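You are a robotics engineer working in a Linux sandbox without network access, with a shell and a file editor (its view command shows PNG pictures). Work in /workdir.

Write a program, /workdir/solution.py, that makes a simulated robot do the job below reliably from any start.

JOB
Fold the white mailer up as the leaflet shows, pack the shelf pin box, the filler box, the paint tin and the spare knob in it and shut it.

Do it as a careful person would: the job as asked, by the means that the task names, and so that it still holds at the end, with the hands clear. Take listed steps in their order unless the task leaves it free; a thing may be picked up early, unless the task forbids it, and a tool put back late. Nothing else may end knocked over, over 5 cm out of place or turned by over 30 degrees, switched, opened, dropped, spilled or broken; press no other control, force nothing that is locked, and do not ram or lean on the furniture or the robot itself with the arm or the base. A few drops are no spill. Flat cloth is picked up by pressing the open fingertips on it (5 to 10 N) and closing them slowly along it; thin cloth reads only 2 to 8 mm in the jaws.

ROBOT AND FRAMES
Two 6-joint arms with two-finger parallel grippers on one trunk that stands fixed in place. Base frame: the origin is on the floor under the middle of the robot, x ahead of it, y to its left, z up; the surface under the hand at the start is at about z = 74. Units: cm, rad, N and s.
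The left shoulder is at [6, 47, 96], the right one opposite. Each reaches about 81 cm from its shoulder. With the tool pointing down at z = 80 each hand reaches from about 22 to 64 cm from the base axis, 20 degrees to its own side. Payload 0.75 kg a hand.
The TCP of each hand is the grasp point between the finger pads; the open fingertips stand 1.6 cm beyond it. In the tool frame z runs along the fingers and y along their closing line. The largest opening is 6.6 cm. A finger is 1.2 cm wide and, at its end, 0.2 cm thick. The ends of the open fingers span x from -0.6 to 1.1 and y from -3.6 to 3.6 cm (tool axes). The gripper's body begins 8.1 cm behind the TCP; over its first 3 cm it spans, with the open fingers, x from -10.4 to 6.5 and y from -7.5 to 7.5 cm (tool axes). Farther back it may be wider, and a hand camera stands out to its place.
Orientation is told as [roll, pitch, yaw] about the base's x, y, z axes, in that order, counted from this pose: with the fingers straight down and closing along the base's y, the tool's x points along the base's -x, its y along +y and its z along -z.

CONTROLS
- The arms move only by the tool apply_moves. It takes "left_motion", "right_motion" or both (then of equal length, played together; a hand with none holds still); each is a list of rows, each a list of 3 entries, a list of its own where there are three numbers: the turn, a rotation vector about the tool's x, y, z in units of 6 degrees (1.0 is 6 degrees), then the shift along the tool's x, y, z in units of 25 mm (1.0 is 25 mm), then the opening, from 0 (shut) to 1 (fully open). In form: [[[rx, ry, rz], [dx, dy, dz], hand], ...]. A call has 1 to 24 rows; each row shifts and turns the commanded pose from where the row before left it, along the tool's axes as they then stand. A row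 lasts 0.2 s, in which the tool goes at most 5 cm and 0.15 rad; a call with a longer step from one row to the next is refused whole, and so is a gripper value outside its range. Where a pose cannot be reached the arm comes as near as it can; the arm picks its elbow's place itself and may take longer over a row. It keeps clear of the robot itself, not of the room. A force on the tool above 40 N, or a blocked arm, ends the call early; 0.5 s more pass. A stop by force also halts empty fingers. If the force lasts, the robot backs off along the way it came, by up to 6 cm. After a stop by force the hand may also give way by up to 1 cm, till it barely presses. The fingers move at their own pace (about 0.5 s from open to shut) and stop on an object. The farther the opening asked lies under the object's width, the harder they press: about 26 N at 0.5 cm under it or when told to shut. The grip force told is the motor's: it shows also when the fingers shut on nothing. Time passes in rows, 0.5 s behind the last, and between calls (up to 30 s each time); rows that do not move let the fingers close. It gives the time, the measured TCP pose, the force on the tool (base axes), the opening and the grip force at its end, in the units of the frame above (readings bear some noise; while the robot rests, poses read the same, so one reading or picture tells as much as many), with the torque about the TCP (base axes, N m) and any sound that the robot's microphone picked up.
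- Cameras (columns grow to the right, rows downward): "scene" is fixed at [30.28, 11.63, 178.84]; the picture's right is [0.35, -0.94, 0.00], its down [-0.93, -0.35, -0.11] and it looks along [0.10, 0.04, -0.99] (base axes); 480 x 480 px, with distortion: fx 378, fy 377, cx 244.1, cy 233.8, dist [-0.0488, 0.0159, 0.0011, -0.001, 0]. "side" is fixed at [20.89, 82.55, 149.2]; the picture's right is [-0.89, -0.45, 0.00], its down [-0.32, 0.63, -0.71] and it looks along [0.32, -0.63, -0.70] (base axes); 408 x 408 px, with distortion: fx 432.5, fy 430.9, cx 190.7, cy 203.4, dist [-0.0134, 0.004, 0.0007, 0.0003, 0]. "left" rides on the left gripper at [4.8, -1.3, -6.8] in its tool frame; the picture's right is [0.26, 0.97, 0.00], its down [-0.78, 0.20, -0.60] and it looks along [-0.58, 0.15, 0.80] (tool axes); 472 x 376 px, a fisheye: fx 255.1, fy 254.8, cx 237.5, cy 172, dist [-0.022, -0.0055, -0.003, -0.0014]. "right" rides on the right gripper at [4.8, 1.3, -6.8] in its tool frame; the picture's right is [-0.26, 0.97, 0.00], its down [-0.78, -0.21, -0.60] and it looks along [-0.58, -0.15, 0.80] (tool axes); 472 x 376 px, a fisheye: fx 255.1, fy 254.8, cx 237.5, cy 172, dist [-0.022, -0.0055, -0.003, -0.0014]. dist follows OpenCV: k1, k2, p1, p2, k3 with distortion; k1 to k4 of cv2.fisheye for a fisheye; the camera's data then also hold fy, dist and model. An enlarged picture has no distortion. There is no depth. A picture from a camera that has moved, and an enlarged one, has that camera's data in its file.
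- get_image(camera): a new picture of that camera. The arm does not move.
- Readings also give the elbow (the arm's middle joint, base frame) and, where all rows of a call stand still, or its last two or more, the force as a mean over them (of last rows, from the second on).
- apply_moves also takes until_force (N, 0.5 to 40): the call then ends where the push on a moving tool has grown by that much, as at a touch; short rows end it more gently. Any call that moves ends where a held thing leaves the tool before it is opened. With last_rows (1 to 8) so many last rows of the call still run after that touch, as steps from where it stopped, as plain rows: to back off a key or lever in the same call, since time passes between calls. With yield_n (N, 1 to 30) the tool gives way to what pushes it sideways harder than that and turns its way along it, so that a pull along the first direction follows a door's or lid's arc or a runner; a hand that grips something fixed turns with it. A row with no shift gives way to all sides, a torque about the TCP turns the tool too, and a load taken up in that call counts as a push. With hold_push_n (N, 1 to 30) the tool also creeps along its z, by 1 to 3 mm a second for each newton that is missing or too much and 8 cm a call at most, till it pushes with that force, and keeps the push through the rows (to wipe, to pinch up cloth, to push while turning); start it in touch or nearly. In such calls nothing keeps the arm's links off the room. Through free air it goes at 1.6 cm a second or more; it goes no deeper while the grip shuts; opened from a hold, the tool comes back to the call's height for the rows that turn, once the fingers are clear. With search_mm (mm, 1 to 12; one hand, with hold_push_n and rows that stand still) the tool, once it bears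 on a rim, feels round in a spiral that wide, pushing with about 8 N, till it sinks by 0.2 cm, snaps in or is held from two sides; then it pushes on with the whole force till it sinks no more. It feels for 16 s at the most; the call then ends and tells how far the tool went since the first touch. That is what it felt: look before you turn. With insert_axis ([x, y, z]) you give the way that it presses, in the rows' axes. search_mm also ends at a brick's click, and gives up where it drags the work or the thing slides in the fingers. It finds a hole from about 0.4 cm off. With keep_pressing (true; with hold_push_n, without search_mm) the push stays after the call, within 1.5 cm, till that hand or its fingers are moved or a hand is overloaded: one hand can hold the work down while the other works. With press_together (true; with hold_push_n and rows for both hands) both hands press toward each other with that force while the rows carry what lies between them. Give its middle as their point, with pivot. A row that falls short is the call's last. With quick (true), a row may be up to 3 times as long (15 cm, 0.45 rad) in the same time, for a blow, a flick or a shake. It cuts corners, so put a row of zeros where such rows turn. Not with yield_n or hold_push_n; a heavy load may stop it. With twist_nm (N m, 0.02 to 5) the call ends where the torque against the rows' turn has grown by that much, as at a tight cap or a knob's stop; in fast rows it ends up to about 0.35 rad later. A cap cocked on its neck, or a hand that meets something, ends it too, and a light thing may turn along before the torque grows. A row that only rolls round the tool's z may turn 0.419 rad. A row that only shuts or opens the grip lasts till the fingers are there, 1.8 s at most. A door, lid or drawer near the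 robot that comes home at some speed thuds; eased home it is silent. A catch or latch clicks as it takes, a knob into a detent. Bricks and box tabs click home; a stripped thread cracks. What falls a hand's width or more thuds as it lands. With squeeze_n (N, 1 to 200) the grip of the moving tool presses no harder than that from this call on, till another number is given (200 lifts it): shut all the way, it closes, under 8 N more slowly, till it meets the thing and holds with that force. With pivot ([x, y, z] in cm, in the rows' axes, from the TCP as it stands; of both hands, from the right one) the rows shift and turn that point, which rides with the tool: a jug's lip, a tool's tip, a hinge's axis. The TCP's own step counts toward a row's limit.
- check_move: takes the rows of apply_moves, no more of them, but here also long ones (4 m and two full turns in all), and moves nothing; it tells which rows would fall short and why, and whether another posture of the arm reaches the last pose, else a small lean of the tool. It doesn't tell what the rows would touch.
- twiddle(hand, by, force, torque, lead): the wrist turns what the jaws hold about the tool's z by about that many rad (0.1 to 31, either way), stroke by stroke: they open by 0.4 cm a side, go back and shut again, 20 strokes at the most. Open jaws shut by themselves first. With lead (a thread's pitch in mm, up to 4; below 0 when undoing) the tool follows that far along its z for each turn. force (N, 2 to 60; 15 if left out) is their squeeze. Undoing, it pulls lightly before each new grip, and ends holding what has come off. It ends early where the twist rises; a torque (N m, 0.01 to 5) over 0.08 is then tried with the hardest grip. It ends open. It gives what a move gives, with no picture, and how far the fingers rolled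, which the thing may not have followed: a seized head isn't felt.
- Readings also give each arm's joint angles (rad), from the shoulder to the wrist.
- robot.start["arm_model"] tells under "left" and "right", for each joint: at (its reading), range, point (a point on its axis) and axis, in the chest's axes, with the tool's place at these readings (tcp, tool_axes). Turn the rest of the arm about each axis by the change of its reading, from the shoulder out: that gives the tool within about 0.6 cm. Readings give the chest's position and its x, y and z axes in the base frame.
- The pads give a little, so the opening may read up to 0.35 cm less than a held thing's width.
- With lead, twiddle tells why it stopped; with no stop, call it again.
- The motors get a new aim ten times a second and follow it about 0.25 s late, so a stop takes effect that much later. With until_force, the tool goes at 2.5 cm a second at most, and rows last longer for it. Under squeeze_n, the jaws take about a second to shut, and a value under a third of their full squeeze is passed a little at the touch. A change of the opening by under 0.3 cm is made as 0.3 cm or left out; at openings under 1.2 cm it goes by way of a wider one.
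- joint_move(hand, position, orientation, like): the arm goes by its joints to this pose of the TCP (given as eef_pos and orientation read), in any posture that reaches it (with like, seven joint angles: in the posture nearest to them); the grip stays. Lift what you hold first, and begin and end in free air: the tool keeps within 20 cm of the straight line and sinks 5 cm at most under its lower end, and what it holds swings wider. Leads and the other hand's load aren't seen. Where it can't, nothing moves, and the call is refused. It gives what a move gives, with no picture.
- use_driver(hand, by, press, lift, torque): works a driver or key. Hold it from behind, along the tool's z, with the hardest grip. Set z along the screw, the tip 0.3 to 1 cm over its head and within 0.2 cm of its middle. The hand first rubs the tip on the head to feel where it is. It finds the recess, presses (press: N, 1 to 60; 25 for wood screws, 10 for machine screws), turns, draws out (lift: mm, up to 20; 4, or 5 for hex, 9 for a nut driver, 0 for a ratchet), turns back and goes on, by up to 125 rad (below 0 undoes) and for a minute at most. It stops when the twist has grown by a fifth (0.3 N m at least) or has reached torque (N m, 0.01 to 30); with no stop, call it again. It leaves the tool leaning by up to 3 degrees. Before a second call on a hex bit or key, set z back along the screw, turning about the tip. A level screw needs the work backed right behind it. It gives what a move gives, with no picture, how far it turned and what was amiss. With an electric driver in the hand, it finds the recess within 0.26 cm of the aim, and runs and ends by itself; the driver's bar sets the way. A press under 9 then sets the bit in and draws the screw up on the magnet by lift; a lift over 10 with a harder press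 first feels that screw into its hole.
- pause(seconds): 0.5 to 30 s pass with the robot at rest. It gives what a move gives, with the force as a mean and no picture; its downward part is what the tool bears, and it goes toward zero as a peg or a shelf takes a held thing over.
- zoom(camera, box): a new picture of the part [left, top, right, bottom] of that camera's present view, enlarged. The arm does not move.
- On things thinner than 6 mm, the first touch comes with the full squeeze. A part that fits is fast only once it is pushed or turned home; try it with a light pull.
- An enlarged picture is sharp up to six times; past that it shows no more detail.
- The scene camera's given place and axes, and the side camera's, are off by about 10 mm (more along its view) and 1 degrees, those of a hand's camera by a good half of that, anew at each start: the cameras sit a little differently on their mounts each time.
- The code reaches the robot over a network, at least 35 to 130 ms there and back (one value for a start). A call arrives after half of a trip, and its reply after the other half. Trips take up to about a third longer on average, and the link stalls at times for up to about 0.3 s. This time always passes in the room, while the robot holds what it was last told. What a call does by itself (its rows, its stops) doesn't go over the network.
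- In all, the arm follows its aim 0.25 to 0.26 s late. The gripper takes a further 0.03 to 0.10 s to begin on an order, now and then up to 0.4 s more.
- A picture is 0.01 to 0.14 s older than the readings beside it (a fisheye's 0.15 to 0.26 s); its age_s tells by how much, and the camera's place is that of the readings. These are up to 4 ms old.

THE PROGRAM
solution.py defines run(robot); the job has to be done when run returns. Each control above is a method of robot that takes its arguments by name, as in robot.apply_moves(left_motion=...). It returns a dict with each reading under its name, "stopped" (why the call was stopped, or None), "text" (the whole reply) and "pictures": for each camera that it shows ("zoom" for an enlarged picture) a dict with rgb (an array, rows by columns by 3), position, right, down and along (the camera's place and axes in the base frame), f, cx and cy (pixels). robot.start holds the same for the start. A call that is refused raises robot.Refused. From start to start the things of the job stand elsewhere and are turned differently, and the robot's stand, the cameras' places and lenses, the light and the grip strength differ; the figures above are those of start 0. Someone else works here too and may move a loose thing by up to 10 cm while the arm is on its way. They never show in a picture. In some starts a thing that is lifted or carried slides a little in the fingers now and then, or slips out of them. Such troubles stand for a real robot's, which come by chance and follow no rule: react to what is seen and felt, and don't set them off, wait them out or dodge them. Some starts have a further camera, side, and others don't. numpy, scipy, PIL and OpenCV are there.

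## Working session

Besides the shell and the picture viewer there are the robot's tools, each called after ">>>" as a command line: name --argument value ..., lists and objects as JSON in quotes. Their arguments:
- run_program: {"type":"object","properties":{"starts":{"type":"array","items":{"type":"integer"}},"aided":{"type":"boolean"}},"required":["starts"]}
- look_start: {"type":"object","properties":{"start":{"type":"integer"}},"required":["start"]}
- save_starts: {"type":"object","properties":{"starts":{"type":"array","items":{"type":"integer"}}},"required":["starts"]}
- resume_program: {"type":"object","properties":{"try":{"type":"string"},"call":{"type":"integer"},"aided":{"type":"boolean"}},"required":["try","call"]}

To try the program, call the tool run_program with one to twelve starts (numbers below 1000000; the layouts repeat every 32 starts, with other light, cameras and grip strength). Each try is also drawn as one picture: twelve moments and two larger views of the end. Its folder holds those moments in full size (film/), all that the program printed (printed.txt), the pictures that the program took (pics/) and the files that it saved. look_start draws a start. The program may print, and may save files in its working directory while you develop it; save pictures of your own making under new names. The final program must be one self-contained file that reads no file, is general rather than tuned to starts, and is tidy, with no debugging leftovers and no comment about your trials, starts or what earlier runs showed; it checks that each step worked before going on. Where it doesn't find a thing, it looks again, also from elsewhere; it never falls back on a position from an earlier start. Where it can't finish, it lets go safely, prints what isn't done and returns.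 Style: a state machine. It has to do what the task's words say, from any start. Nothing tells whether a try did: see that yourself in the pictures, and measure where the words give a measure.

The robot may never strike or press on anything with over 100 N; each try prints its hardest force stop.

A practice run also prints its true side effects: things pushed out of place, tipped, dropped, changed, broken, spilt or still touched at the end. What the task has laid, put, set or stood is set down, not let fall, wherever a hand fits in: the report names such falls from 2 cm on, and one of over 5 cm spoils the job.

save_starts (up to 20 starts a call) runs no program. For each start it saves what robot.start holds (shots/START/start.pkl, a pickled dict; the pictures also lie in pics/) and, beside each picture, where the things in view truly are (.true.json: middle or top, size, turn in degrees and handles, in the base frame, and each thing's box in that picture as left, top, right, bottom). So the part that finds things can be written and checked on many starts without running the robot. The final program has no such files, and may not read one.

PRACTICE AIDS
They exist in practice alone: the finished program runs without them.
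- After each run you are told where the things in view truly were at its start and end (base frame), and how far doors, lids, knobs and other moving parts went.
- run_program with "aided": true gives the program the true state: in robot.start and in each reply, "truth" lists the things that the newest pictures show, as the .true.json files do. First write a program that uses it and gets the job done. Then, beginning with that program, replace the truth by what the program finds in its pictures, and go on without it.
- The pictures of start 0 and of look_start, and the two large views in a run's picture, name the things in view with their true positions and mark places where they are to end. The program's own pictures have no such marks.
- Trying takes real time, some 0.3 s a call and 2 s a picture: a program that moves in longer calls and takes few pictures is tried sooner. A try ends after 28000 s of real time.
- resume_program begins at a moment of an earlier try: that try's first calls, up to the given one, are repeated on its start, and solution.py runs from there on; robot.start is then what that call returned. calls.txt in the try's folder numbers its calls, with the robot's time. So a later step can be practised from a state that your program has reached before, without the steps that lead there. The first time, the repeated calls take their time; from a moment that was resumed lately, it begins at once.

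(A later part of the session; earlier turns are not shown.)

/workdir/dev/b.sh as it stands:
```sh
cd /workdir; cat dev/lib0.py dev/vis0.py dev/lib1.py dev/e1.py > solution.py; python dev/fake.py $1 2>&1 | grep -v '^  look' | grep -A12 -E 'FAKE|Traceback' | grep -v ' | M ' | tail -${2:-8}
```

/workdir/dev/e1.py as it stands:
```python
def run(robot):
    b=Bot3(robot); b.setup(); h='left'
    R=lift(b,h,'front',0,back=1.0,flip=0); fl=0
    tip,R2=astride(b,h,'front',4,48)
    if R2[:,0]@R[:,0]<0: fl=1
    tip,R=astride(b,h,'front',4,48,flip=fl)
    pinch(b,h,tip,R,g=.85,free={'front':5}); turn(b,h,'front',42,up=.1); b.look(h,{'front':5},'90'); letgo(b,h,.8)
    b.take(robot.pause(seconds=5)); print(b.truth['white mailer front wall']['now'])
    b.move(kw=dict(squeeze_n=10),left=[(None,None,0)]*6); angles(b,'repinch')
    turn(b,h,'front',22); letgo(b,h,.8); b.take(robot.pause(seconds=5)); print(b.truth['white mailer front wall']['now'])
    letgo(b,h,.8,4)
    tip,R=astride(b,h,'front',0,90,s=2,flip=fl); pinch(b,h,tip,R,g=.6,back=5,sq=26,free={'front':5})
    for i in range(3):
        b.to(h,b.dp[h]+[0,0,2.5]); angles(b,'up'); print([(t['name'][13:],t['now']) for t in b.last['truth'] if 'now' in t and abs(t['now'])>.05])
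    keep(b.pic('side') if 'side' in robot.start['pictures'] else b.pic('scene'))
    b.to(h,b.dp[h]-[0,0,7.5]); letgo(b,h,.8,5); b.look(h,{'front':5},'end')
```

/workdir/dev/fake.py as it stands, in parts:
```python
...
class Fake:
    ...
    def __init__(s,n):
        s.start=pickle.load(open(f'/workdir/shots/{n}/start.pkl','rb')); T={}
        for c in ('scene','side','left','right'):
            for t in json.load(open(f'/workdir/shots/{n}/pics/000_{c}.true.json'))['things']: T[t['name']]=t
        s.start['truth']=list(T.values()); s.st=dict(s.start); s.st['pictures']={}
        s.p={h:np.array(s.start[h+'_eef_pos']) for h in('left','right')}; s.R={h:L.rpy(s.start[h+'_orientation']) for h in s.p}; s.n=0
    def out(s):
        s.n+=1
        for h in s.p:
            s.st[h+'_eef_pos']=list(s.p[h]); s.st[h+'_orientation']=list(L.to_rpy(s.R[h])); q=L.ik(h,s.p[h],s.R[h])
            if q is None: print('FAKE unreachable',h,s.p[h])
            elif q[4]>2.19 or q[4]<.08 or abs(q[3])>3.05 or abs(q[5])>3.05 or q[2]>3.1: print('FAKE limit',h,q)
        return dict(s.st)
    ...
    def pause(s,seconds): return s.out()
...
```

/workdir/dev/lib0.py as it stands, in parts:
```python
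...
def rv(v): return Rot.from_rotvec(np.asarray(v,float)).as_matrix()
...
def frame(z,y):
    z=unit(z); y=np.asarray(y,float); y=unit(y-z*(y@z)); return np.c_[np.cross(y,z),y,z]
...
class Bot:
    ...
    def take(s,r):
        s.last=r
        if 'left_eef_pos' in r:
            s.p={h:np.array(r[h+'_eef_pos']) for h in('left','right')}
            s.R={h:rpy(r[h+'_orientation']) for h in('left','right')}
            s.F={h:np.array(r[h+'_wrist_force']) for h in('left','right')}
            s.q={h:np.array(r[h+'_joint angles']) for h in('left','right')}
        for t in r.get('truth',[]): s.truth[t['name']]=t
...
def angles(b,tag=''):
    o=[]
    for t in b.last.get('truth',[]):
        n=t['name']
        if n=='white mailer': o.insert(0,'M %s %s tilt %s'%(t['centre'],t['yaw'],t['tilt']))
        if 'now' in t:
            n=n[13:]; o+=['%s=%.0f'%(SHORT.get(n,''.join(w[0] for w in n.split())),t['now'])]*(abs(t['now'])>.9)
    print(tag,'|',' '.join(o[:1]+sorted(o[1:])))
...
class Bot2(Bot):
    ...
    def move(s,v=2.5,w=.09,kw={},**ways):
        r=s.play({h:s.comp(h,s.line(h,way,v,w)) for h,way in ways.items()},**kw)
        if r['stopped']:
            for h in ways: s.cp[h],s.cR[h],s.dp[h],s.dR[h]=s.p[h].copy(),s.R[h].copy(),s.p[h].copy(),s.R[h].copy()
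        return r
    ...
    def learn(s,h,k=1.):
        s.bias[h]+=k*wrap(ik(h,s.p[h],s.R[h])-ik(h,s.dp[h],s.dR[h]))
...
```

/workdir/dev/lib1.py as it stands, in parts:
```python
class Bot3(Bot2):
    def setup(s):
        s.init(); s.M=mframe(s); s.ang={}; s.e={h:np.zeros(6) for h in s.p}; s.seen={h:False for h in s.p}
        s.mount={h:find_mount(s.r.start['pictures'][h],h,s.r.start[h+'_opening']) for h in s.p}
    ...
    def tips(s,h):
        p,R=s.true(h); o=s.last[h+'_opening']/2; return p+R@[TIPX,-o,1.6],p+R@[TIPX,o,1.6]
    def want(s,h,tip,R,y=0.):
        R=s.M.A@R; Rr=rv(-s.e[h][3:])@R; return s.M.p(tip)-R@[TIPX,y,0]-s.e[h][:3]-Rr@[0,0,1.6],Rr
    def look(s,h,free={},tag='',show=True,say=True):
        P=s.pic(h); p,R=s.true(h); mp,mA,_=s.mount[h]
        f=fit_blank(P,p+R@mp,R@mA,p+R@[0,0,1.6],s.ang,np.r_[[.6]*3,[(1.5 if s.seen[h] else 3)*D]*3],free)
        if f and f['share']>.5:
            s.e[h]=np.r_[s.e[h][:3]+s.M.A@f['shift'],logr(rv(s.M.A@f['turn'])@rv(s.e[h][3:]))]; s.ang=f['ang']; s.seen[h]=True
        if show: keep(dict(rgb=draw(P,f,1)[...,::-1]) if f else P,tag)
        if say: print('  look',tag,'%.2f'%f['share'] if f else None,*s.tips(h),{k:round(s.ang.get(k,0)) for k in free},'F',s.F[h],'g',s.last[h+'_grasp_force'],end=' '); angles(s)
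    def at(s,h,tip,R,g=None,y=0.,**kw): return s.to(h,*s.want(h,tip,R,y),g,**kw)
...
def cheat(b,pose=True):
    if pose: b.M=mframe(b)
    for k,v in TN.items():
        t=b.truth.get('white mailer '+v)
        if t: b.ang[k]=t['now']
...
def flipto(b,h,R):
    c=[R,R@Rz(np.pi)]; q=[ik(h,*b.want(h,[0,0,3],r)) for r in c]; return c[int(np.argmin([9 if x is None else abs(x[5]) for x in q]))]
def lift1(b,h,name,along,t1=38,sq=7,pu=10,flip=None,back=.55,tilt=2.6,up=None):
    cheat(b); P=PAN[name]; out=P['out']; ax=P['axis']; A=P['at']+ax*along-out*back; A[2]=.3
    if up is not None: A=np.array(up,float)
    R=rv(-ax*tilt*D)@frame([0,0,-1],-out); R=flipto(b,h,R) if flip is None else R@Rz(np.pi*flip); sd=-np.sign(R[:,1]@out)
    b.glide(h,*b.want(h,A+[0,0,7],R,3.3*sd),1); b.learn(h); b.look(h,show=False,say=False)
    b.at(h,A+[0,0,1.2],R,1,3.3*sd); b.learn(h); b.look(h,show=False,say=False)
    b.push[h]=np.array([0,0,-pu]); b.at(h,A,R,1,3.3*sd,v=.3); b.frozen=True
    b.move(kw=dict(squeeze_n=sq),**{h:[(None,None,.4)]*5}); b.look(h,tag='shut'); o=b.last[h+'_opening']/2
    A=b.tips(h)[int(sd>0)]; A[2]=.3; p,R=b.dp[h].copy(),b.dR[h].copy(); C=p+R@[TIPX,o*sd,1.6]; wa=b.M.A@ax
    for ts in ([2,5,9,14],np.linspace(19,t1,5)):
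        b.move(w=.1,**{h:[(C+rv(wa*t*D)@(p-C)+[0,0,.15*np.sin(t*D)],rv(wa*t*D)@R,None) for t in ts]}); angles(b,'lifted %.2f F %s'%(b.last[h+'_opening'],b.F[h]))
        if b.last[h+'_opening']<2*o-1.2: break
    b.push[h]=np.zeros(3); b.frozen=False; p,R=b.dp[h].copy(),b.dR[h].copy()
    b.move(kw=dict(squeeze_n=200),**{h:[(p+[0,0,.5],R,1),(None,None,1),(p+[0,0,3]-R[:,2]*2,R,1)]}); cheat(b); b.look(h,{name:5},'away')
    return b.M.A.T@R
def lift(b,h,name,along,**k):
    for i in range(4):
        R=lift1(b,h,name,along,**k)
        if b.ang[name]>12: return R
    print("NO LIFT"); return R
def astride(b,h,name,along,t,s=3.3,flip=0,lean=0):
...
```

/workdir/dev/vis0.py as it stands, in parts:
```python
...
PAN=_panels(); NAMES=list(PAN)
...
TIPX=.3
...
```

View /workdir/runs/024_start29/m.png

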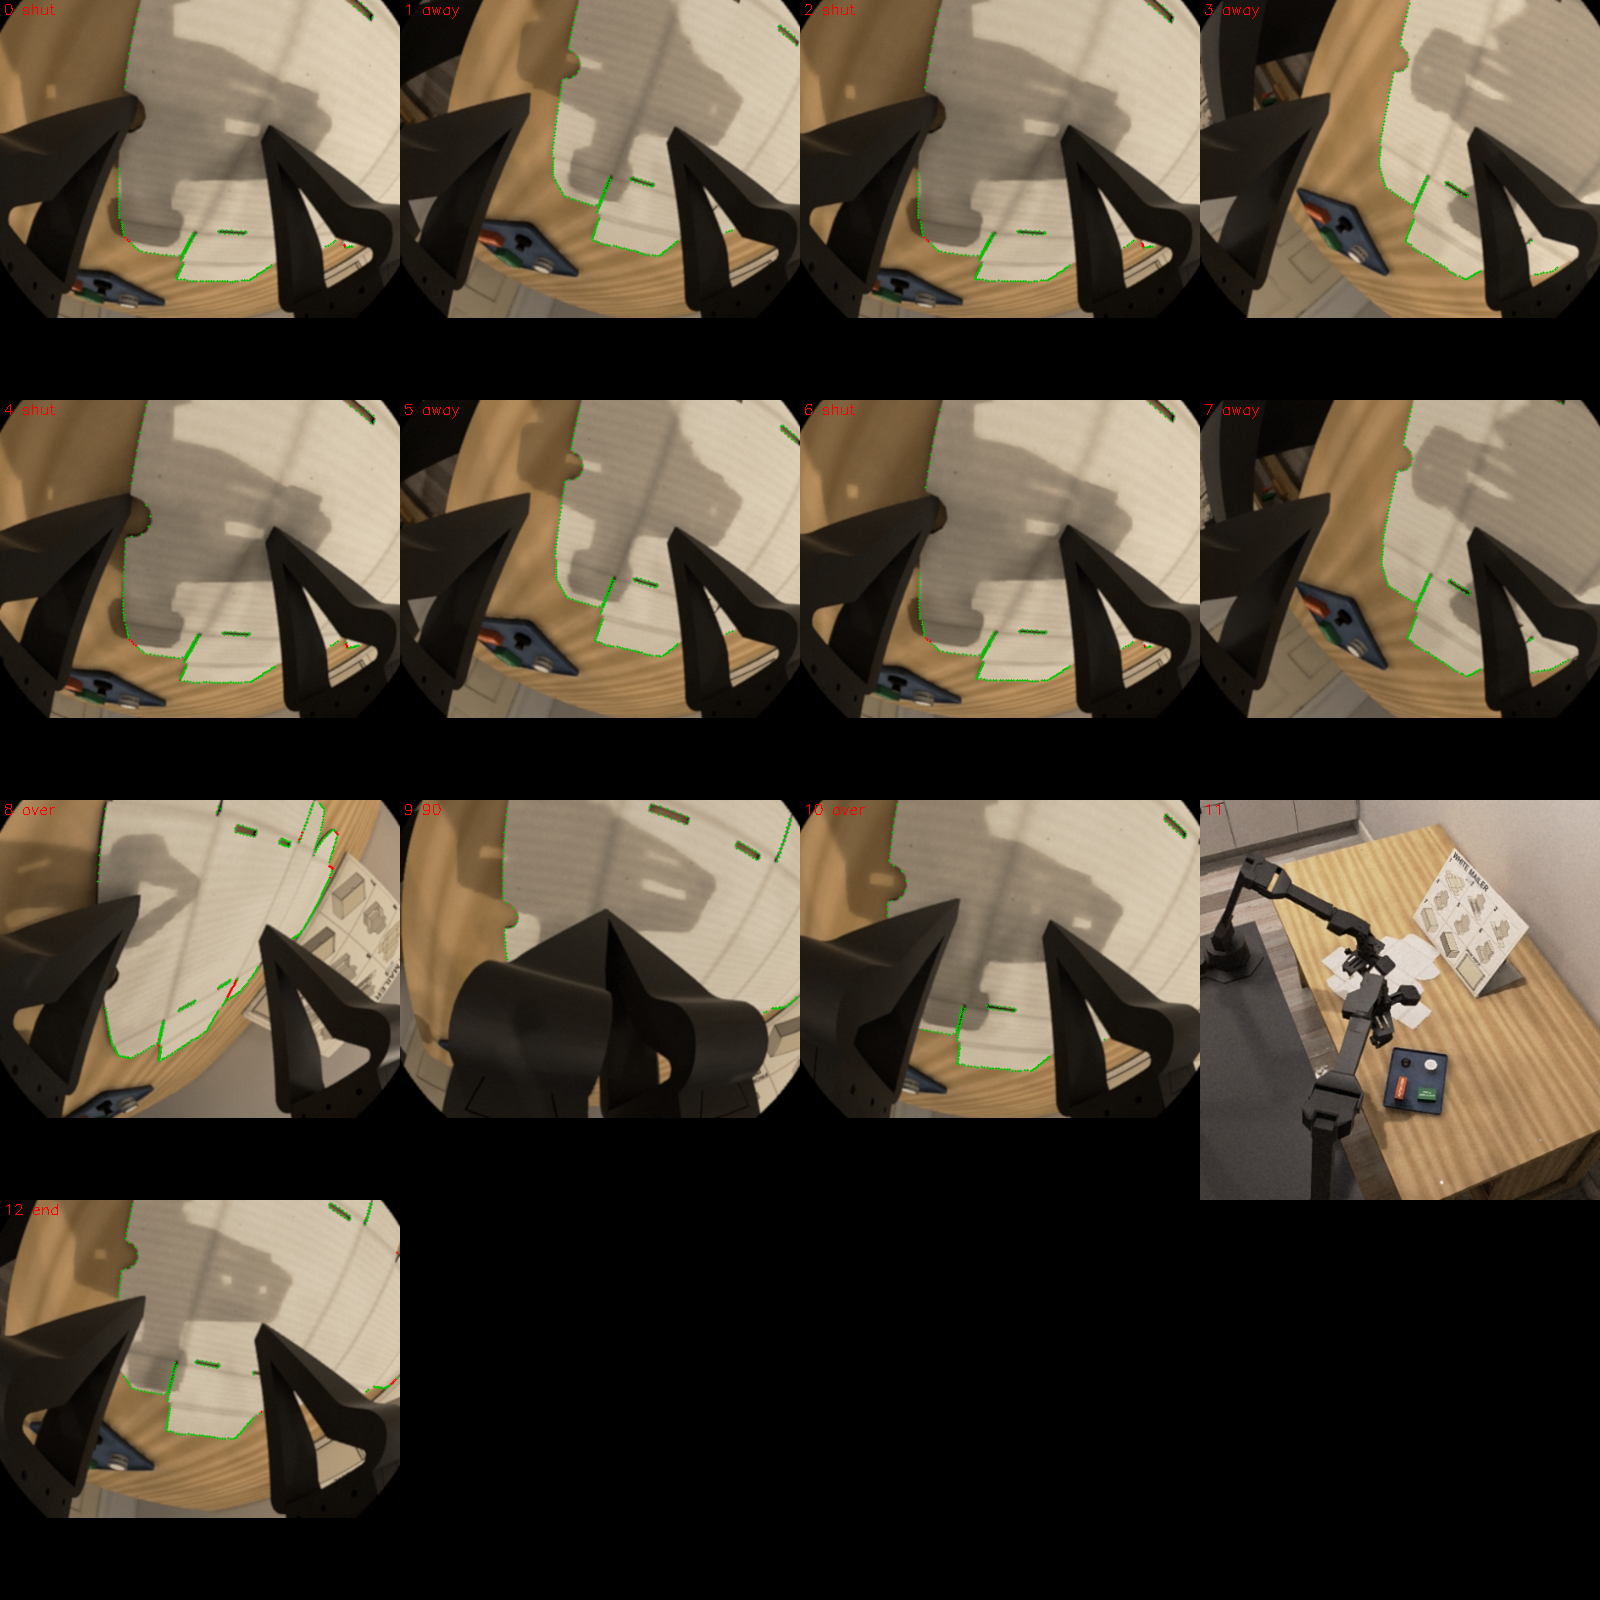

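```bash
cd /workdir && head -34 runs/023_start29/printed.txt; cut -c1-150 runs/021_start*/printed.txt | head -40
```

```text
a 1.6 sq 8 ya -4.85
  t press B [-11.63   0.2 ] A [-5.12  0.35] F 25 g 0.0 op 6.52 wall 0.0 edge z 0.15
  t shut B [-11.16   0.18] A [-5.12  0.35] F 23 g 7.4 op 6.04 wall 0.0 edge z 0.15
  t 0.7 B [-11.16   0.23] A [-5.12  0.35] F 22 g 6.7 op 6.04 wall 0.5 edge z 0.20
  t 1.4 B [-11.16   0.3 ] A [-5.13  0.35] F 23 g 7.0 op 6.03 wall 1.4 edge z 0.29
  t 2.1 B [-11.15   0.38] A [-5.12  0.35] F 24 g 6.6 op 6.03 wall 2.1 edge z 0.36
  t 2.8 B [-11.15   0.44] A [-5.12  0.35] F 23 g 7.2 op 6.03 wall 2.7 edge z 0.42
  t 4 B [-11.14   0.58] A [-5.13  0.36] F 23 g 6.2 op 6.02 wall 4.2 edge z 0.57
  t 6 B [-11.12   0.83] A [-5.12  0.35] F 23 g 6.8 op 6.01 wall 6.5 edge z 0.81
  t 9 B [-9.68  0.88] A [-5.3   0.36] F 17 g 0.1 op 4.41 wall 0.3 edge z 0.18
a 2.6 sq 4 ya -4.85
  t press B [-11.72   0.1 ] A [-5.27  0.34] F 28 g 0.0 op 6.46 wall 0.3 edge z 0.18
  t shut B [-11.16   0.09] A [-5.27  0.34] F 26 g 3.4 op 5.90 wall 0.4 edge z 0.19
  t 0.7 B [-11.16   0.13] A [-5.27  0.34] F 26 g 3.1 op 5.90 wall 0.8 edge z 0.23
  t 1.4 B [-11.17   0.19] A [-5.27  0.35] F 25 g 3.8 op 5.90 wall 1.6 edge z 0.31
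  t 2.1 B [-11.16   0.26] A [-5.28  0.34] F 25 g 3.1 op 5.88 wall 2.2 edge z 0.37
  t 2.8 B [-11.16   0.36] A [-5.28  0.35] F 25 g 3.4 op 5.88 wall 3.2 edge z 0.47
  t 4 B [-11.15   0.47] A [-5.27  0.35] F 26 g 3.5 op 5.88 wall 4.2 edge z 0.57
  t 6 B [-11.14   0.67] A [-5.27  0.36] F 25 g 3.5 op 5.88 wall 6.3 edge z 0.79
  t 9 B [-11.11   0.95] A [-5.27  0.36] F 23 g 2.2 op 5.87 wall 8.8 edge z 1.04
  t 12 B [-11.06   1.25] A [-5.27  0.36] F 26 g 2.6 op 5.86 wall 11.2 edge z 1.28
a 2.6 sq 8 ya -4.85
  t press B [-11.77   0.13] A [-5.27  0.35] F 25 g 0.3 op 6.50 wall 0.0 edge z 0.15
  t shut B [-11.15   0.12] A [-5.28  0.34] F 24 g 6.8 op 5.88 wall 0.0 edge z 0.15
  t 0.7 B [-11.16   0.16] A [-5.28  0.35] F 24 g 6.8 op 5.88 wall 0.4 edge z 0.19
  t 1.4 B [-11.16   0.24] A [-5.28  0.35] F 24 g 6.6 op 5.88 wall 1.3 edge z 0.28
  t 2.1 B [-11.16   0.32] A [-5.28  0.35] F 23 g 6.1 op 5.88 wall 1.9 edge z 0.34
  t 2.8 B [-11.16   0.37] A [-5.28  0.35] F 25 g 6.4 op 5.88 wall 2.4 edge z 0.39
  t 4 B [-11.15   0.5 ] A [-5.28  0.36] F 23 g 7.3 op 5.87 wall 3.8 edge z 0.53
  t 6 B [-11.13   0.74] A [-5.28  0.36] F 23 g 7.4 op 5.86 wall 6.1 edge z 0.77
  t 9 B [-11.1   1. ] A [-5.28  0.36] F 24 g 6.8 op 5.85 wall 8.9 edge z 1.05
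  t 12 B [-11.04   1.33] A [-5.28  0.36] F 23 g 6.7 op 5.84 wall 11.7 edge z 1.33
a 1.6 sq 8 ya -6.5
  t press B [-11.64   0.21] A [-6.74  0.33] F 24 g 0.1 op 4.90 wall 0.0 edge z 0.15
a 2.4 sq 5 pu 7 w0 0.0 B [-11.16   0.08] A [-5.33  0.34] F 16 g 6.7 -> 0.4 op 5.83/4.29 F 7
STOP stopped in row 3 (left hand): the held thing left the tool; the commanded pose is now the measured one
a 0.0 sq 12 pu 7 w0 0.3 B [-11.15   0.27] A [-5.52  0.28] F 18 g 10.6 -> 0.0 op 5.63/3.32 F 1
a 2.4 sq 8 pu 14 w0 0.1 B [-11.16   0.11] A [-5.51  0.28] F 28 g 7.3 -> 10.9 op 5.65/5.63 F 21
a 0.8 sq 12 pu 7 w0 0.1 B [-11.15   0.23] A [-5.34  0.34] F 17 g 11.2 -> 0.0 op 5.81/3.33 F 4
a 0.8 sq 12 pu 14 w0 0.1 B [-11.15   0.27] A [-5.56  0.31] F 22 g 11.6 -> 0.0 op 5.59/3.31 F 10
STOP stopped in row 3 (left hand): the held thing left the tool; the commanded pose is now the measured one
a 0.0 sq 8 pu 7 w0 0.1 B [-11.16   0.29] A [-5.52  0.29] F 14 g 7.2 -> 0.0 op 5.64/3.28 F 0
a 2.4 sq 12 pu 7 w0 0.1 B [-11.16   0.09] A [-6.66  0.3 ] F 10 g 11.1 -> 0.0 op 4.50/3.25 F 5
a 0.8 sq 5 pu 7 w0 0.0 B [-11.17   0.24] A [-5.22  0.32] F 13 g 6.5 -> 0.0 op 5.95/4.06 F 6
a 2.4 sq 12 pu 14 w0 0.1 B [-11.16   0.06] A [-5.53  0.26] F 23 g 11.7 -> 10.5 op 5.63/5.62 F 17
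a 0.0 sq 8 pu 14 w0 0.0 B [-11.16   0.31] A [-5.51  0.28] F 27 g 6.9 -> 0.0 op 5.65/4.28 F 15
a 2.4 sq 8 pu 7 w0 0.1 B [-11.17   0.06] A [-5.35  0.31] F 15 g 7.0 -> 11.7 op 5.82/5.78 F 11
a 0.8 sq 8 pu 7 w0 0.1 B [-11.17   0.24] A [-5.22  0.31] F 14 g 6.4 -> 0.0 op 5.95/4.49 F 6
a 0.0 sq 5 pu 7 w0 0.1 B [-10.88   0.36] A [-5.63  0.34] F 15 g 4.9 -> 0.0 op 5.25/3.32 F 3
a 1.6 sq 12 pu 7 w0 0.0 B [-11.15   0.18] A [-5.53  0.31] F 16 g 12.1 -> 0.0 op 5.62/3.37 F 7
a 1.6 sq 5 pu 7 w0 0.1 B [-11.18   0.17] A [-5.36  0.32] F 16 g 4.7 -> 0.5 op 5.82/4.27 F 8
a 2.4 sq 5 pu 14 w0 0.5 B [-11.18   0.08] A [-5.31  0.31] F 22 g 4.3 -> 0.0 op 5.87/4.05 F 13
a 1.6 sq 5 pu 14 w0 0.1 B [-11.17   0.19] A [-5.44  0.3 ] F 23 g 5.7 -> 1.0 op 5.73/3.75 F 13
a 0.8 sq 5 pu 14 w0 0.7 B [-11.16   0.28] A [-5.4   0.34] F 24 g 4.9 -> 0.7 op 5.76/4.09 F 12
a 0.0 sq 12 pu 14 w0 0.5 B [-11.12   0.34] A [-5.58  0.3 ] F 22 g 11.8 -> 0.0 op 5.54/3.42 F 12
a 1.6 sq 12 pu 14 w0 0.1 B [-11.16   0.16] A [-5.52  0.25] F 23 g 10.7 -> 0.3 op 5.64/3.31 F 14
a 1.6 sq 8 pu 7 w0 0.3 B [-11.17   0.15] A [-5.16  0.32] F 14 g 6.9 -> 11.8 op 6.01/5.70 F 10
a 0.8 sq 8 pu 14 w0 0.0 B [-11.17   0.29] A [-5.33  0.31] F 22 g 6.6 -> 0.0 op 5.84/4.18 F 12
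a 0.0 sq 5 pu 14 w0 0.1 B [-10.11   0.36] A [-5.37  0.34] F 22 g 3.6 -> 0.0 op 4.74/3.51 F 16
a 1.6 sq 8 pu 14 w0 0.1 B [-11.18   0.16] A [-5.49  0.27] F 26 g 6.1 -> 0.2 op 5.69/3.43 F 14
```

```bash
cd /workdir && python - <<'E'
s=open('dev/lib1.py').read()
s=s.replace("t1=38,sq=7,pu=10,flip=None,back=.55,tilt=2.6,up=None","t1=40,sq=13,pu=15,flip=None,back=.55,tilt=3.,up=None,inw=3")
s=s.replace("for ts in ([2,5,9,14],np.linspace(19,t1,5)):","b.push[h]=b.push[h]-b.M.A@out*inw\n    for ts in (np.r_[2,np.linspace(6,t1,7)],):")
s=s.replace("""b.look(h,{name:5},'away')""","""b.look(h,{name:5},'away',show=False)""").replace("b.look(h,tag='shut')","b.look(h,tag='shut',show=False)")
s=s.replace('''print("NO LIFT"); return R''','''raise SystemExit("NO LIFT")''')
open('dev/lib1.py','w').write(s)
s=open('dev/e1.py').read()
s=s.replace("R=lift(b,h,'front',0,back=1.0,flip=0)","R=lift(b,h,'front',4,flip=0)")
open('dev/e1.py','w').write(s)
s=open('dev/fake.py').read()
s=s.replace("T[t['name']]=t\n","T[t['name']]=t\n        for t in T.values():\n            if 'now' in t: t['now']=float(os.environ.get('NOW',13))\n")
open('dev/fake.py','w').write(s)
E
sh dev/b.sh 29
```

```text
FAKE ok 27 calls 23.799999999999947
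```

>>> run_program --starts '[29]' --aided true

```text
start 29: the program ran to its end; ended at 100 s after 58 calls; force stops 0; side effects: none; picture: runs/025_start29/film.png
truly, at the start (base frame, cm): white mailer middle [46.4, 25.6, 74.1], turned -66.0 degrees; shelf pin box middle [46.0, -19.1, 75.4], turned 152.0 degrees; white mailer inside top [46.8, 25.8, 74.3], turned -66.0 degrees; filler box middle [39.9, -14.3, 75.3], turned -125.0 degrees; paint tin middle [51.1, -10.9, 75.5], turned 148.0 degrees; spare knob middle [44.9, -6.6, 75.5], turned 148.0 degrees; white mailer front wall middle [38.9, 22.2, 74.1], turned to 0.0 degrees (shut 90.0, open 0.0); white mailer right front ear middle [43.4, 12.3, 74.1], turned to -0.0 degrees (shut 90.0, open 0.0); white mailer right outer wall middle [51.3, 14.9, 74.1], turned to -0.0 degrees (shut 90.0, open 0.0); white mailer left front ear middle [34.5, 32.1, 74.1], turned to -0.0 degrees (shut 90.0, open 0.0); white mailer right wall top middle [52.6, 11.9, 74.1], turned to 0.0 degrees (shut 90.0, open 0.0); white mailer left outer wall middle [41.6, 36.3, 74.1], turned to -0.0 degrees (shut 90.0, open 0.0); white mailer back wall middle [54.0, 29.0, 74.1], turned to -0.0 degrees (shut 90.0, open 0.0); white mailer right inner wall middle [53.9, 9.0, 74.1], turned to 0.0 degrees (shut 90.0, open 0.0); white mailer right back ear middle [58.3, 19.1, 74.1], turned to 0.0 degrees (shut 90.0, open 0.0); shallow blue tray middle [45.4, -13.0, 74.7], turned 148.0 degrees
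truly, at the end (base frame, cm): white mailer middle [48.6, 26.9, 74.2], turned -74.0 degrees; shelf pin box middle [46.0, -19.1, 75.4], turned 152.0 degrees; white mailer inside top [48.9, 27.0, 74.3], turned -74.0 degrees; filler box middle [39.9, -14.3, 75.3], turned -125.0 degrees; paint tin middle [51.1, -10.9, 75.5], turned 148.0 degrees; spare knob middle [44.9, -6.6, 75.5], turned 148.0 degrees; white mailer front wall middle [40.7, 24.6, 74.6], turned to 10.1 degrees (shut 90.0, open 0.0); white mailer right front ear middle [43.8, 14.2, 74.6], turned to 0.0 degrees (shut 90.0, open 0.0); white mailer left front ear middle [37.7, 35.0, 74.7], turned to 0.8 degrees (shut 90.0, open 0.0); white mailer right outer wall middle [51.9, 15.6, 74.2], turned to 0.5 degrees (shut 90.0, open 0.0); white mailer left outer wall middle [45.3, 38.1, 74.2], turned to 0.3 degrees (shut 90.0, open 0.0); white mailer back wall middle [56.5, 29.2, 74.2], turned to -0.4 degrees (shut 90.0, open 0.0); white mailer right wall top middle [52.8, 12.5, 74.2], turned to 0.4 degrees (shut 90.0, open 0.0); white mailer left wall top middle [44.3, 41.2, 74.2], turned to 0.9 degrees (shut 90.0, open 0.0); white mailer right back ear middle [59.4, 18.7, 74.2], turned to 0.7 degrees (shut 90.0, open 0.0); white mailer left back ear middle [53.3, 39.6, 74.2], turned to 1.3 degrees (shut 90.0, open 0.0)
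truly, parts that move: white mailer front wall turns from 90 (shut) to 0 (open) degrees: 0 at the start, 0 to 37.4 on the way, 10.1 at the end; white mailer right front ear turns from 90 (shut) to 0 (open) degrees: -0 at the start, -0 to 1.2 on the way, 0 at the end; white mailer right outer wall turns from 90 (shut) to 0 (open) degrees: -0 at the start, -0 to 0.5 on the way, 0.5 at the end; white mailer left front ear turns from 90 (shut) to 0 (open) degrees: -0 at the start, -0 to 1.4 on the way, 0.8 at the end; white mailer right wall top turns from 90 (shut) to 0 (open) degrees: 0 at the start, 0 to 0.4 on the way, 0.4 at the end; white mailer left outer wall turns from 90 (shut) to 0 (open) degrees: -0 at the start, -0 to 0.8 on the way, 0.3 at the end; white mailer back wall turns from 90 (shut) to 0 (open) degrees: -0 at the start, -0.7 to 0.1 on the way, -0.4 at the end; white mailer right inner wall turns from 90 (shut) to 0 (open) degrees: 0 at the start, 0 to 0.5 on the way, 0.5 at the end
M [47.9, 25.3, 74.2] -69.0 tilt 0 F=3
  look away 0.25 [ -5.39 -10.97   8.42] [-5.37 -5.7   4.45] {'front': 3} F [-1.  -0.3 -5.5] g 0.0  | M [49.7, 24.3, 78.5] -68.0 tilt 8 F=3 lbe=1 lfe=1
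  look shut 0.84 [ -4.67 -11.12   0.09] [-4.73 -5.31  0.33] {} F [-8.6  6.9 28.5] g 11.2  | M [48.9, 24.5, 74.2] -67.0 tilt 0 F=3 lbe=1 rfe=1
lifted 5.52 F [-13.8  -0.9  25. ] | M [49.9, 24.3, 74.1] -69.0 tilt 0 F=37 lbe=1 rfe=1
  look away 0.35 [ -5.   -10.11   8.28] [-4.85 -4.81  4.34] {'front': 13} F [ 0.  -1.1 -5.4] g 0.0  | M [50.9, 23.9, 78.8] -67.0 tilt 4 F=13 lbe=1 rfe=1
  look over 0.12 [-3.99 -9.74  0.9 ] [-4.   -5.54  4.71] {'front': 13} F [-4.5  4.   7.9] g 0.1  | M [48.4, 26.8, 74.8] -74.0 tilt 7 F=7 lbe=1
pinched 0.00 | M [48.6, 26.9, 74.2] -74.0 tilt 0 F=10 lbe=1
turned F [-7.7  4.9  1.2] | M [48.6, 26.9, 74.2] -74.0 tilt 0 F=10 lbe=1
  look 90 0.93 [ 0.01 -5.39  2.92] [ 0.01 -5.39  2.92] {'front': 11} F [-7.7  4.9  1.2] g 0.1  | M [48.6, 26.9, 74.2] -74.0 tilt 0 F=10 lbe=1
opened | M [48.6, 26.9, 74.2] -74.0 tilt 0 F=10 lbe=1
10.1
repinch | M [48.6, 26.9, 74.2] -74.0 tilt 0 F=10 lbe=1
turned F [-10.    4.2   2.6] | M [48.6, 26.9, 74.2] -74.0 tilt 0 F=10 lbe=1
opened | M [48.6, 26.9, 74.2] -74.0 tilt 0 F=10 lbe=1
10.1
opened | M [48.6, 26.9, 74.2] -74.0 tilt 0 F=10 lbe=1
  look over 0.92 [-0.22 -7.43  2.07] [-0.24 -3.43  2.12] {'front': 11} F [1.7 0.8 2.7] g 0.1  | M [48.6, 26.9, 74.2] -74.0 tilt 0 F=10 lbe=1
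pinched 0.00 | M [48.6, 26.9, 74.2] -74.0 tilt 0 F=10 lbe=1
up | M [48.6, 26.9, 74.2] -74.0 tilt 0 F=10 lbe=1
[('front wall', 10.1), ('left front ear', 0.8), ('right outer wall', 0.5), ('left outer wall', 0.3), ('back wall', -0.4), ('right wall top', 0.4), ('left wall top', 0.9), ('right back ear', 0.7), ('left back ear', 1.3)]
up | M [48.6, 26.9, 74.2] -74.0 tilt 0 F=10 lbe=1
[('front wall', 10.1), ('left front ear', 0.8), ('right outer wall', 0.5), ('left outer wall', 0.3), ('back wall', -0.4), ('right wall top', 0.4), ('left wall top', 0.9), ('right back ear', 0.7), ('left back ear', 1.3)]
up | M [48.6, 26.9, 74.2] -74.0 tilt 0 F=10 lbe=1
[('front wall', 10.1), ('left front ear', 0.8), ('right outer wall', 0.5), ('left outer wall', 0.3), ('back wall', -0.4), ('right wall top', 0.4), ('left wall top', 0.9), ('right back ear', 0.7), ('left back ear', 1.3)]
opened | M [48.6, 26.9, 74.2] -74.0 tilt 0 F=10 lbe=1
  look end 0.91 [-0.02 -8.43  6.8 ] [-0.03 -3.1   6.88] {'front': 10} F [-0.8  0.9 -4. ] g 0.0  | M [48.6, 26.9, 74.2] -74.0 tilt 0 F=10 lbe=1
```

```bash
cd /workdir && head -8 runs/025_start29/printed.txt; head -30 runs/025_start29/calls.txt | cut -c1-130
```

```text
  look shut 0.89 [ -4.77 -11.14   0.09] [-4.78 -5.28  0.35] {} F [-6.6  5.9 31.2] g 12.1  | M [46.2, 25.4, 74.2] -65.0 tilt 0
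lifted 2.50 F [-5.3  0.3 11.5] | M [46.8, 25.2, 74.2] -67.0 tilt 0
  look away 0.92 [-4.07 -9.78  8.74] [-3.87 -4.47  4.82] {'front': 1} F [-1.1 -1.2 -3.4] g 0.1  | M [47.6, 25.1, 74.2] -67.0 tilt 0
  look shut 0.90 [ -4.68 -11.15   0.09] [-4.79 -5.31  0.35] {} F [-5.1  3.1 28.2] g 11.7  | M [47.6, 25.1, 74.2] -67.0 tilt 0
lifted 2.67 F [-6.6 -2.5 13.5] | M [47.9, 25.3, 74.2] -69.0 tilt 0 F=3
  look away 0.25 [ -5.39 -10.97   8.42] [-5.37 -5.7   4.45] {'front': 3} F [-1.  -0.3 -5.5] g 0.0  | M [49.7, 24.3, 78.5] -68.0 tilt 8 F=3 lbe=1 lfe=1
  look shut 0.84 [ -4.67 -11.12   0.09] [-4.73 -5.31  0.33] {} F [-8.6  6.9 28.5] g 11.2  | M [48.9, 24.5, 74.2] -67.0 tilt 0 F=3 lbe=1 rfe=1
lifted 5.52 F [-13.8  -0.9  25. ] | M [49.9, 24.3, 74.1] -69.0 tilt 0 F=37 lbe=1 rfe=1
1 0.8 s joint_move
2 1.7 s joint_move
3 4.5 s apply_moves
4 4.6 s get_image
5 6.2 s apply_moves
6 6.3 s get_image
7 8.0 s apply_moves
8 14.4 s apply_moves
9 14.6 s get_image
10 17.1 s apply_moves
11 18.6 s apply_moves
12 18.7 s get_image
13 21.0 s apply_moves
14 21.2 s get_image
15 22.7 s apply_moves
16 22.8 s get_image
17 24.7 s apply_moves
18 31.1 s apply_moves
19 31.3 s get_image
20 33.7 s apply_moves
21 35.2 s apply_moves
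22 35.3 s get_image
23 37.5 s apply_moves
24 37.7 s get_image
25 39.2 s apply_moves
26 39.3 s get_image
27 41.2 s apply_moves
28 47.6 s apply_moves
29 47.7 s get_image
30 50.2 s apply_moves
```

View /workdir/runs/025_start29/film.png

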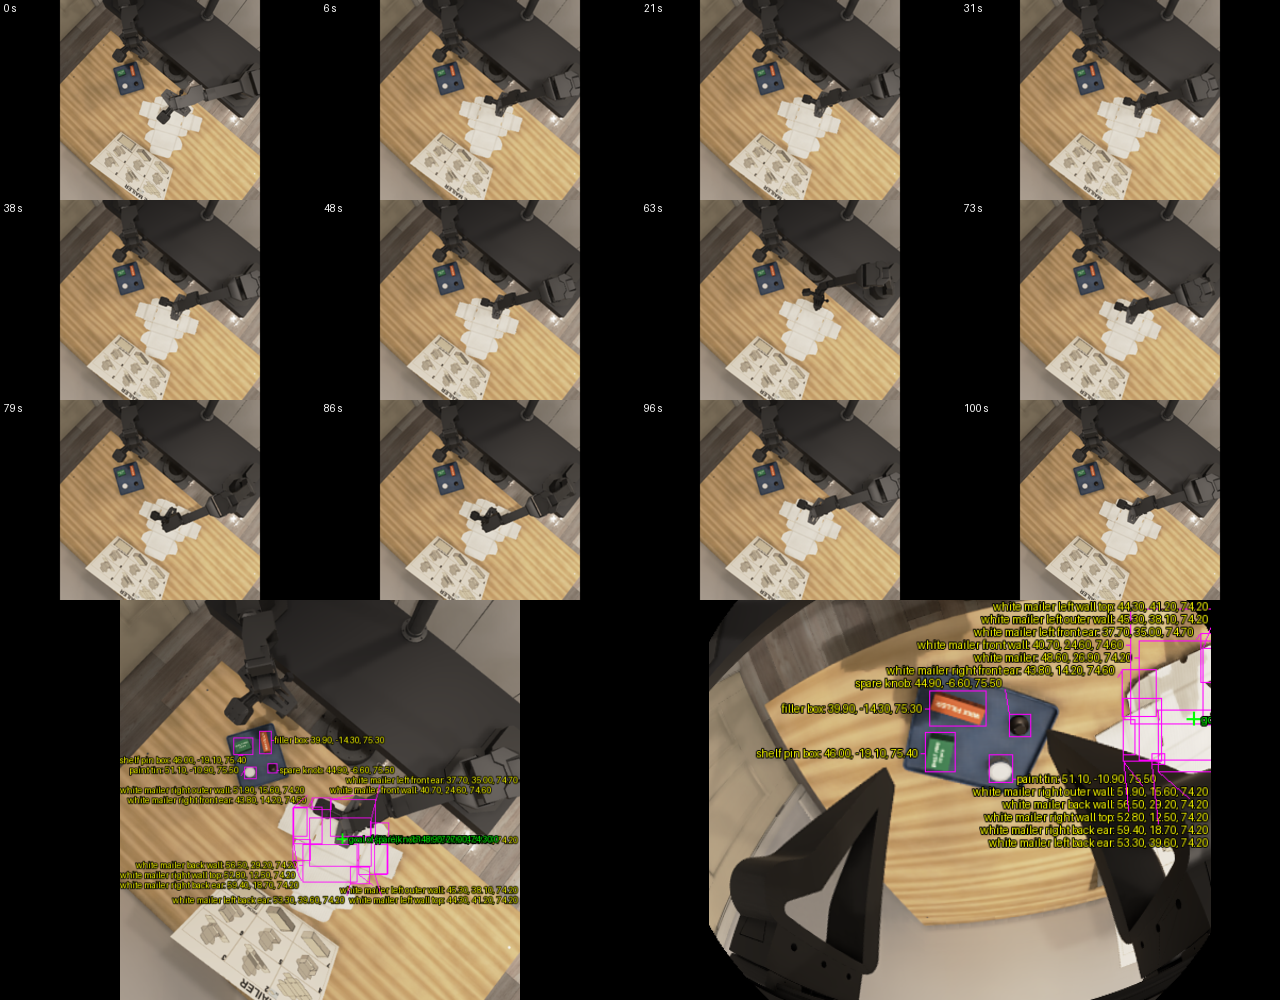

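```bash
cd /workdir && cat > dev/e1.py <<'E'
def run(robot):
    b=Bot3(robot); b.setup(); h='left'
    for i,(name,x,a,sq,pu,back) in enumerate([('front',4,3,9,11,.75),('front',4,3,9,11,.75),('innerR',0,3,9,11,.7),('earFR',0,3,6,9,1.)]):
        cheat(b); P=PAN[name]; out=P['out']; ax=P['axis']; A=P['at']+ax*x-out*back; A[2]=.3; W=(P['poly']-P['at'][:2])@out[:2]; W={'front':5.8,'innerR':5.68,'earFR':5.05}[name]
        R=flipto(b,h,rv(-ax*a*D)@frame([0,0,-1],-out)); sd=-np.sign(R[:,1]@out)
        b.glide(h,*b.want(h,A+[0,0,6],R,3.3*sd),1); b.learn(h); b.look(h,show=False,say=False)
        b.at(h,A+[0,0,1.2],R,None,3.3*sd); b.learn(h); b.look(h,show=False,say=False)
        b.push[h]=np.array([0,0,-pu]); b.at(h,A,R,None,3.3*sd,v=.3); print(name,'a',a,'sq',sq); b.frozen=True
        def rep(t):
            cheat(b,False); b.look(h,show=False,say=False); T=b.tips(h); A,B=T[int(sd>0)],T[int(sd<0)]; w=b.ang[name]*D
            f=lambda X:np.array([(X-P['at'])@out,X[2]]); Bp=f(B)-[0,.15]; Fm=b.M.A.T@b.F[h]
            print('  t %s B on wall %.2f %.2f A %s F out %.0f up %.0f g %.1f op %.2f wall %.1f'%(t,Bp@[np.cos(w),np.sin(w)]-W,Bp@[-np.sin(w),np.cos(w)],f(A),Fm@out,Fm[2],b.last['left_grasp_force'],b.last['left_opening'],b.ang[name]))
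        rep('press')
        b.move(kw=dict(squeeze_n=sq),left=[(None,None,.4)]*5); rep('shut'); o=b.last['left_opening']/2
        p,R=b.dp[h].copy(),b.dR[h].copy(); C=p+R@[TIPX,o*sd,1.6]; wa=b.M.A@ax
        for t in(3,7,10,12,14,16,18,20,23,26,30):
            b.move(left=[(C+rv(wa*t*D)@(p-C)+[0,0,.15*np.sin(t*D)],rv(wa*t*D)@R,None)]); rep(t)
            if b.last['left_opening']<2*o-1: break
        else:
            b.take(robot.pause(seconds=4)); rep('held')
        b.push[h]=np.zeros(3); b.frozen=False; b.move(kw=dict(squeeze_n=200),left=[(b.dp[h]+[0,0,.4],None,1),(None,None,1),(b.dp[h]+[0,0,4],None,1)]); angles(b,'after')
E
sh dev/b.sh 29
```

```text
                                                        ~~~~~~~~~~~~~~~~~~~~~~~~~~~~~~~~~~~~~~~~~~~~~^^^
  File "/workdir/solution.py", line 415, in run
    b.glide(h,*b.want(h,A+[0,0,6],R,3.3*sd),1); b.learn(h); b.look(h,show=False,say=False)
    ~~~~~~~^^^^^^^^^^^^^^^^^^^^^^^^^^^^^^^^^^^
  File "/workdir/solution.py", line 181, in _glide
    P=[fk(h,q0+(q1-q0)*k/n) for k in range(n+1)]
                ~~^~~
TypeError: unsupported operand type(s) for -: 'NoneType' and 'float'
```

```bash
cd /workdir && sed -i 's/innerR/innerL/g; s/earFR/earBL/g' dev/e1.py && sh dev/b.sh 29
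```

```text
                                                        ~~~~~~~~~~~~~~~~~~~~~~~~~~~~~~~~~~~~~~~~~~~~~^^^
  File "/workdir/solution.py", line 422, in run
    rep('press')
    ~~~^^^^^^^^^
  File "/workdir/solution.py", line 419, in rep
    cheat(b,False); b.look(h,show=False,say=False); T=b.tips(h); A,B=T[int(sd>0)],T[int(sd<0)]; w=b.ang[name]*D
                                                                                                  ~~~~~^^^^^^
KeyError: 'innerL'
```

```bash
cd /workdir && sed -i "s/s.M=mframe(s); s.ang={};/s.M=mframe(s); s.ang={n:0. for n in NAMES};/" dev/lib1.py && sed -i "s/cheat(b,False); b.look(h,show=False,say=False); T=/cheat(b,False); b.look(h,show=False,say=False); cheat(b,False); T=/" dev/e1.py && sh dev/b.sh 29
```

```text
FAKE ok 70 calls 27.799999999999933
```

>>> run_program --starts '[29]' --aided true

```text
start 29: the program ran to its end; ended at 114 s after 108 calls; force stops 0; side effects: none; picture: runs/026_start29/film.png
truly, at the start (base frame, cm): white mailer middle [46.4, 25.6, 74.1], turned -66.0 degrees; shelf pin box middle [46.0, -19.1, 75.4], turned 152.0 degrees; white mailer inside top [46.8, 25.8, 74.3], turned -66.0 degrees; filler box middle [39.9, -14.3, 75.3], turned -125.0 degrees; paint tin middle [51.1, -10.9, 75.5], turned 148.0 degrees; spare knob middle [44.9, -6.6, 75.5], turned 148.0 degrees; white mailer front wall middle [38.9, 22.2, 74.1], turned to 0.0 degrees (shut 90.0, open 0.0); white mailer right front ear middle [43.4, 12.3, 74.1], turned to -0.0 degrees (shut 90.0, open 0.0); white mailer right outer wall middle [51.3, 14.9, 74.1], turned to -0.0 degrees (shut 90.0, open 0.0); white mailer left front ear middle [34.5, 32.1, 74.1], turned to -0.0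 degrees (shut 90.0, open 0.0); white mailer right wall top middle [52.6, 11.9, 74.1], turned to 0.0 degrees (shut 90.0, open 0.0); white mailer left outer wall middle [41.6, 36.3, 74.1], turned to -0.0 degrees (shut 90.0, open 0.0); white mailer back wall middle [54.0, 29.0, 74.1], turned to -0.0 degrees (shut 90.0, open 0.0); white mailer right inner wall middle [53.9, 9.0, 74.1], turned to 0.0 degrees (shut 90.0, open 0.0); white mailer right back ear middle [58.3, 19.1, 74.1], turned to 0.0 degrees (shut 90.0, open 0.0); shallow blue tray middle [45.4, -13.0, 74.7], turned 148.0 degrees
truly, at the end (base frame, cm): white mailer middle [46.9, 24.2, 74.2], turned -66.0 degrees; shelf pin box middle [46.0, -19.1, 75.4], turned 152.0 degrees; white mailer inside top [47.3, 24.3, 74.3], turned -66.0 degrees; filler box middle [39.9, -14.3, 75.3], turned -125.0 degrees; paint tin middle [51.1, -10.9, 75.5], turned 148.0 degrees; spare knob middle [44.9, -6.6, 75.5], turned 148.0 degrees; white mailer left back ear middle [50.0, 37.4, 74.2], turned to 0.0 degrees (shut 90.0, open 0.0); white mailer left outer wall middle [42.1, 34.9, 74.2], turned to 0.0 degrees (shut 90.0, open 0.0); white mailer left lid wing middle [58.0, 39.9, 74.2], turned to 0.1 degrees (shut 90.0, open 0.0); white mailer left wall top middle [40.8, 37.9, 74.2], turned to 0.1 degrees (shut 90.0, open 0.0); white mailer back wall middle [54.5, 27.6, 74.1], turned to -0.0 degrees (shut 90.0, open 0.0); white mailer left inner wall middle [39.5, 40.7, 74.4], turned to 4.6 degrees (shut 90.0, open 0.0); white mailer lid middle [62.0, 30.9, 74.2], turned to 0.0 degrees (shut 90.0, open 0.0); white mailer left front ear middle [35.1, 30.8, 74.3], turned to 0.0 degrees (shut 90.0, open 0.0); white mailer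 tuck flap middle [69.0, 34.0, 74.2], turned to -0.0 degrees (shut 90.0, open 0.0); white mailer front wall middle [39.4, 20.8, 74.3], turned to 3.8 degrees (shut 90.0, open 0.0)
truly, parts that move: white mailer front wall turns from 90 (shut) to 0 (open) degrees: 0 at the start, 0 to 19.6 on the way, 3.8 at the end; white mailer right front ear turns from 90 (shut) to 0 (open) degrees: -0 at the start, -0 to -0 on the way, 0 at the end; white mailer right outer wall turns from 90 (shut) to 0 (open) degrees: -0 at the start, -0 to 0.3 on the way, 0.2 at the end; white mailer left front ear turns from 90 (shut) to 0 (open) degrees: -0 at the start, -0 to -0 on the way, 0 at the end; white mailer right wall top turns from 90 (shut) to 0 (open) degrees: 0 at the start, 0 to 0 on the way, 0 at the end; white mailer left outer wall turns from 90 (shut) to 0 (open) degrees: -0 at the start, -0.1 to 0.1 on the way, 0 at the end; white mailer back wall turns from 90 (shut) to 0 (open) degrees: -0 at the start, -0 to -0 on the way, -0 at the end; white mailer right inner wall turns from 90 (shut) to 0 (open) degrees: 0 at the start, 0 to 0 on the way, 0 at the end
.4 op 6.13 wall 10.5
  t 12 B on wall -0.05 -0.01 A [-0.36  0.36] F out 8 up 28 g 6.5 op 6.07 wall 11.8
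  t 14 B on wall -0.05 -0.01 A [-0.37  0.37] F out 8 up 25 g 7.4 op 6.06 wall 13.7
  t 16 B on wall -0.05 -0.00 A [-0.37  0.37] F out 10 up 26 g 7.1 op 6.05 wall 15.9
  t 18 B on wall -0.05 0.01 A [-0.37  0.37] F out 8 up 26 g 7.0 op 6.04 wall 17.6
  t 20 B on wall -0.05 0.03 A [-0.35  0.37] F out 8 up 24 g 6.8 op 6.01 wall 19.6
  t 23 B on wall -2.10 1.31 A [-0.3  0.4] F out -0 up 14 g 0.2 op 4.12 wall 3.8
after | M [47.0, 24.8, 74.2] -67.0 tilt 0 F=4
innerL a 3 sq 9
  t press B on wall 0.25 -0.07 A [-0.5   0.35] F out 9 up 26 g 0.1 op 6.43 wall -0.0
  t shut B on wall -0.07 -0.09 A [-0.5   0.33] F out 6 up 25 g 7.8 op 6.12 wall -0.4
  t 3 B on wall -0.08 0.03 A [-0.5   0.33] F out 10 up 27 g 6.7 op 6.10 wall 1.5
  t 7 B on wall -0.08 0.20 A [-0.5   0.36] F out 8 up 27 g 6.9 op 6.09 wall 3.9
  t 10 B on wall -0.08 0.36 A [-0.51  0.37] F out 10 up 26 g 7.0 op 6.08 wall 5.6
  t 12 B on wall -0.08 0.45 A [-0.5   0.37] F out 7 up 27 g 8.0 op 6.07 wall 6.6
  t 14 B on wall -0.10 0.56 A [-0.52  0.38] F out 8 up 26 g 6.9 op 6.07 wall 7.8
  t 16 B on wall -0.11 0.66 A [-0.52  0.38] F out 7 up 27 g 7.0 op 6.06 wall 8.8
  t 18 B on wall -0.13 0.77 A [-0.53  0.38] F out 11 up 26 g 6.9 op 6.05 wall 9.8
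  t 20 B on wall -0.13 0.86 A [-0.53  0.39] F out 10 up 27 g 6.8 op 6.05 wall 10.9
  t 23 B on wall -0.13 1.00 A [-0.52  0.41] F out 5 up 27 g 7.3 op 6.03 wall 12.6
  t 26 B on wall -0.15 1.13 A [-0.52  0.4 ] F out 8 up 27 g 7.1 op 6.02 wall 14.3
  t 30 B on wall -0.16 1.20 A [-0.53  0.41] F out 10 up 28 g 6.3 op 6.00 wall 17.8
  t held B on wall -0.15 1.15 A [-0.53  0.41] F out 9 up 27 g 7.4 op 6.00 wall 18.3
after | M [47.1, 24.5, 74.2] -66.0 tilt 0 F=4 liw=5
earBL a 3 sq 6
  t press B on wall 0.82 -0.06 A [-0.72  0.38] F out 6 up 22 g 0.3 op 6.60 wall 0.0
  t shut B on wall 0.76 -0.05 A [-0.71  0.38] F out 5 up 23 g 5.0 op 6.53 wall 0.0
  t 3 B on wall -0.07 0.11 A [-0.71  0.38] F out 5 up 20 g 6.7 op 5.69 wall 0.7
  t 7 B on wall -0.09 0.13 A [-0.74  0.41] F out 7 up 20 g 6.2 op 5.68 wall 5.2
  t 10 B on wall -0.07 0.10 A [-0.73  0.41] F out 7 up 18 g 5.9 op 5.67 wall 8.5
  t 12 B on wall -0.07 0.09 A [-0.73  0.46] F out 5 up 18 g 5.3 op 5.65 wall 10.6
  t 14 B on wall -0.24 1.21 A [-0.76  0.46] F out 5 up 17 g 5.3 op 5.64 wall 0.0
  t 16 B on wall -2.01 1.00 A [-0.73  0.44] F out 1 up 13 g 0.2 op 3.83 wall 0.0
after | M [46.9, 24.2, 74.2] -66.0 tilt 0 F=4 liw=5
```

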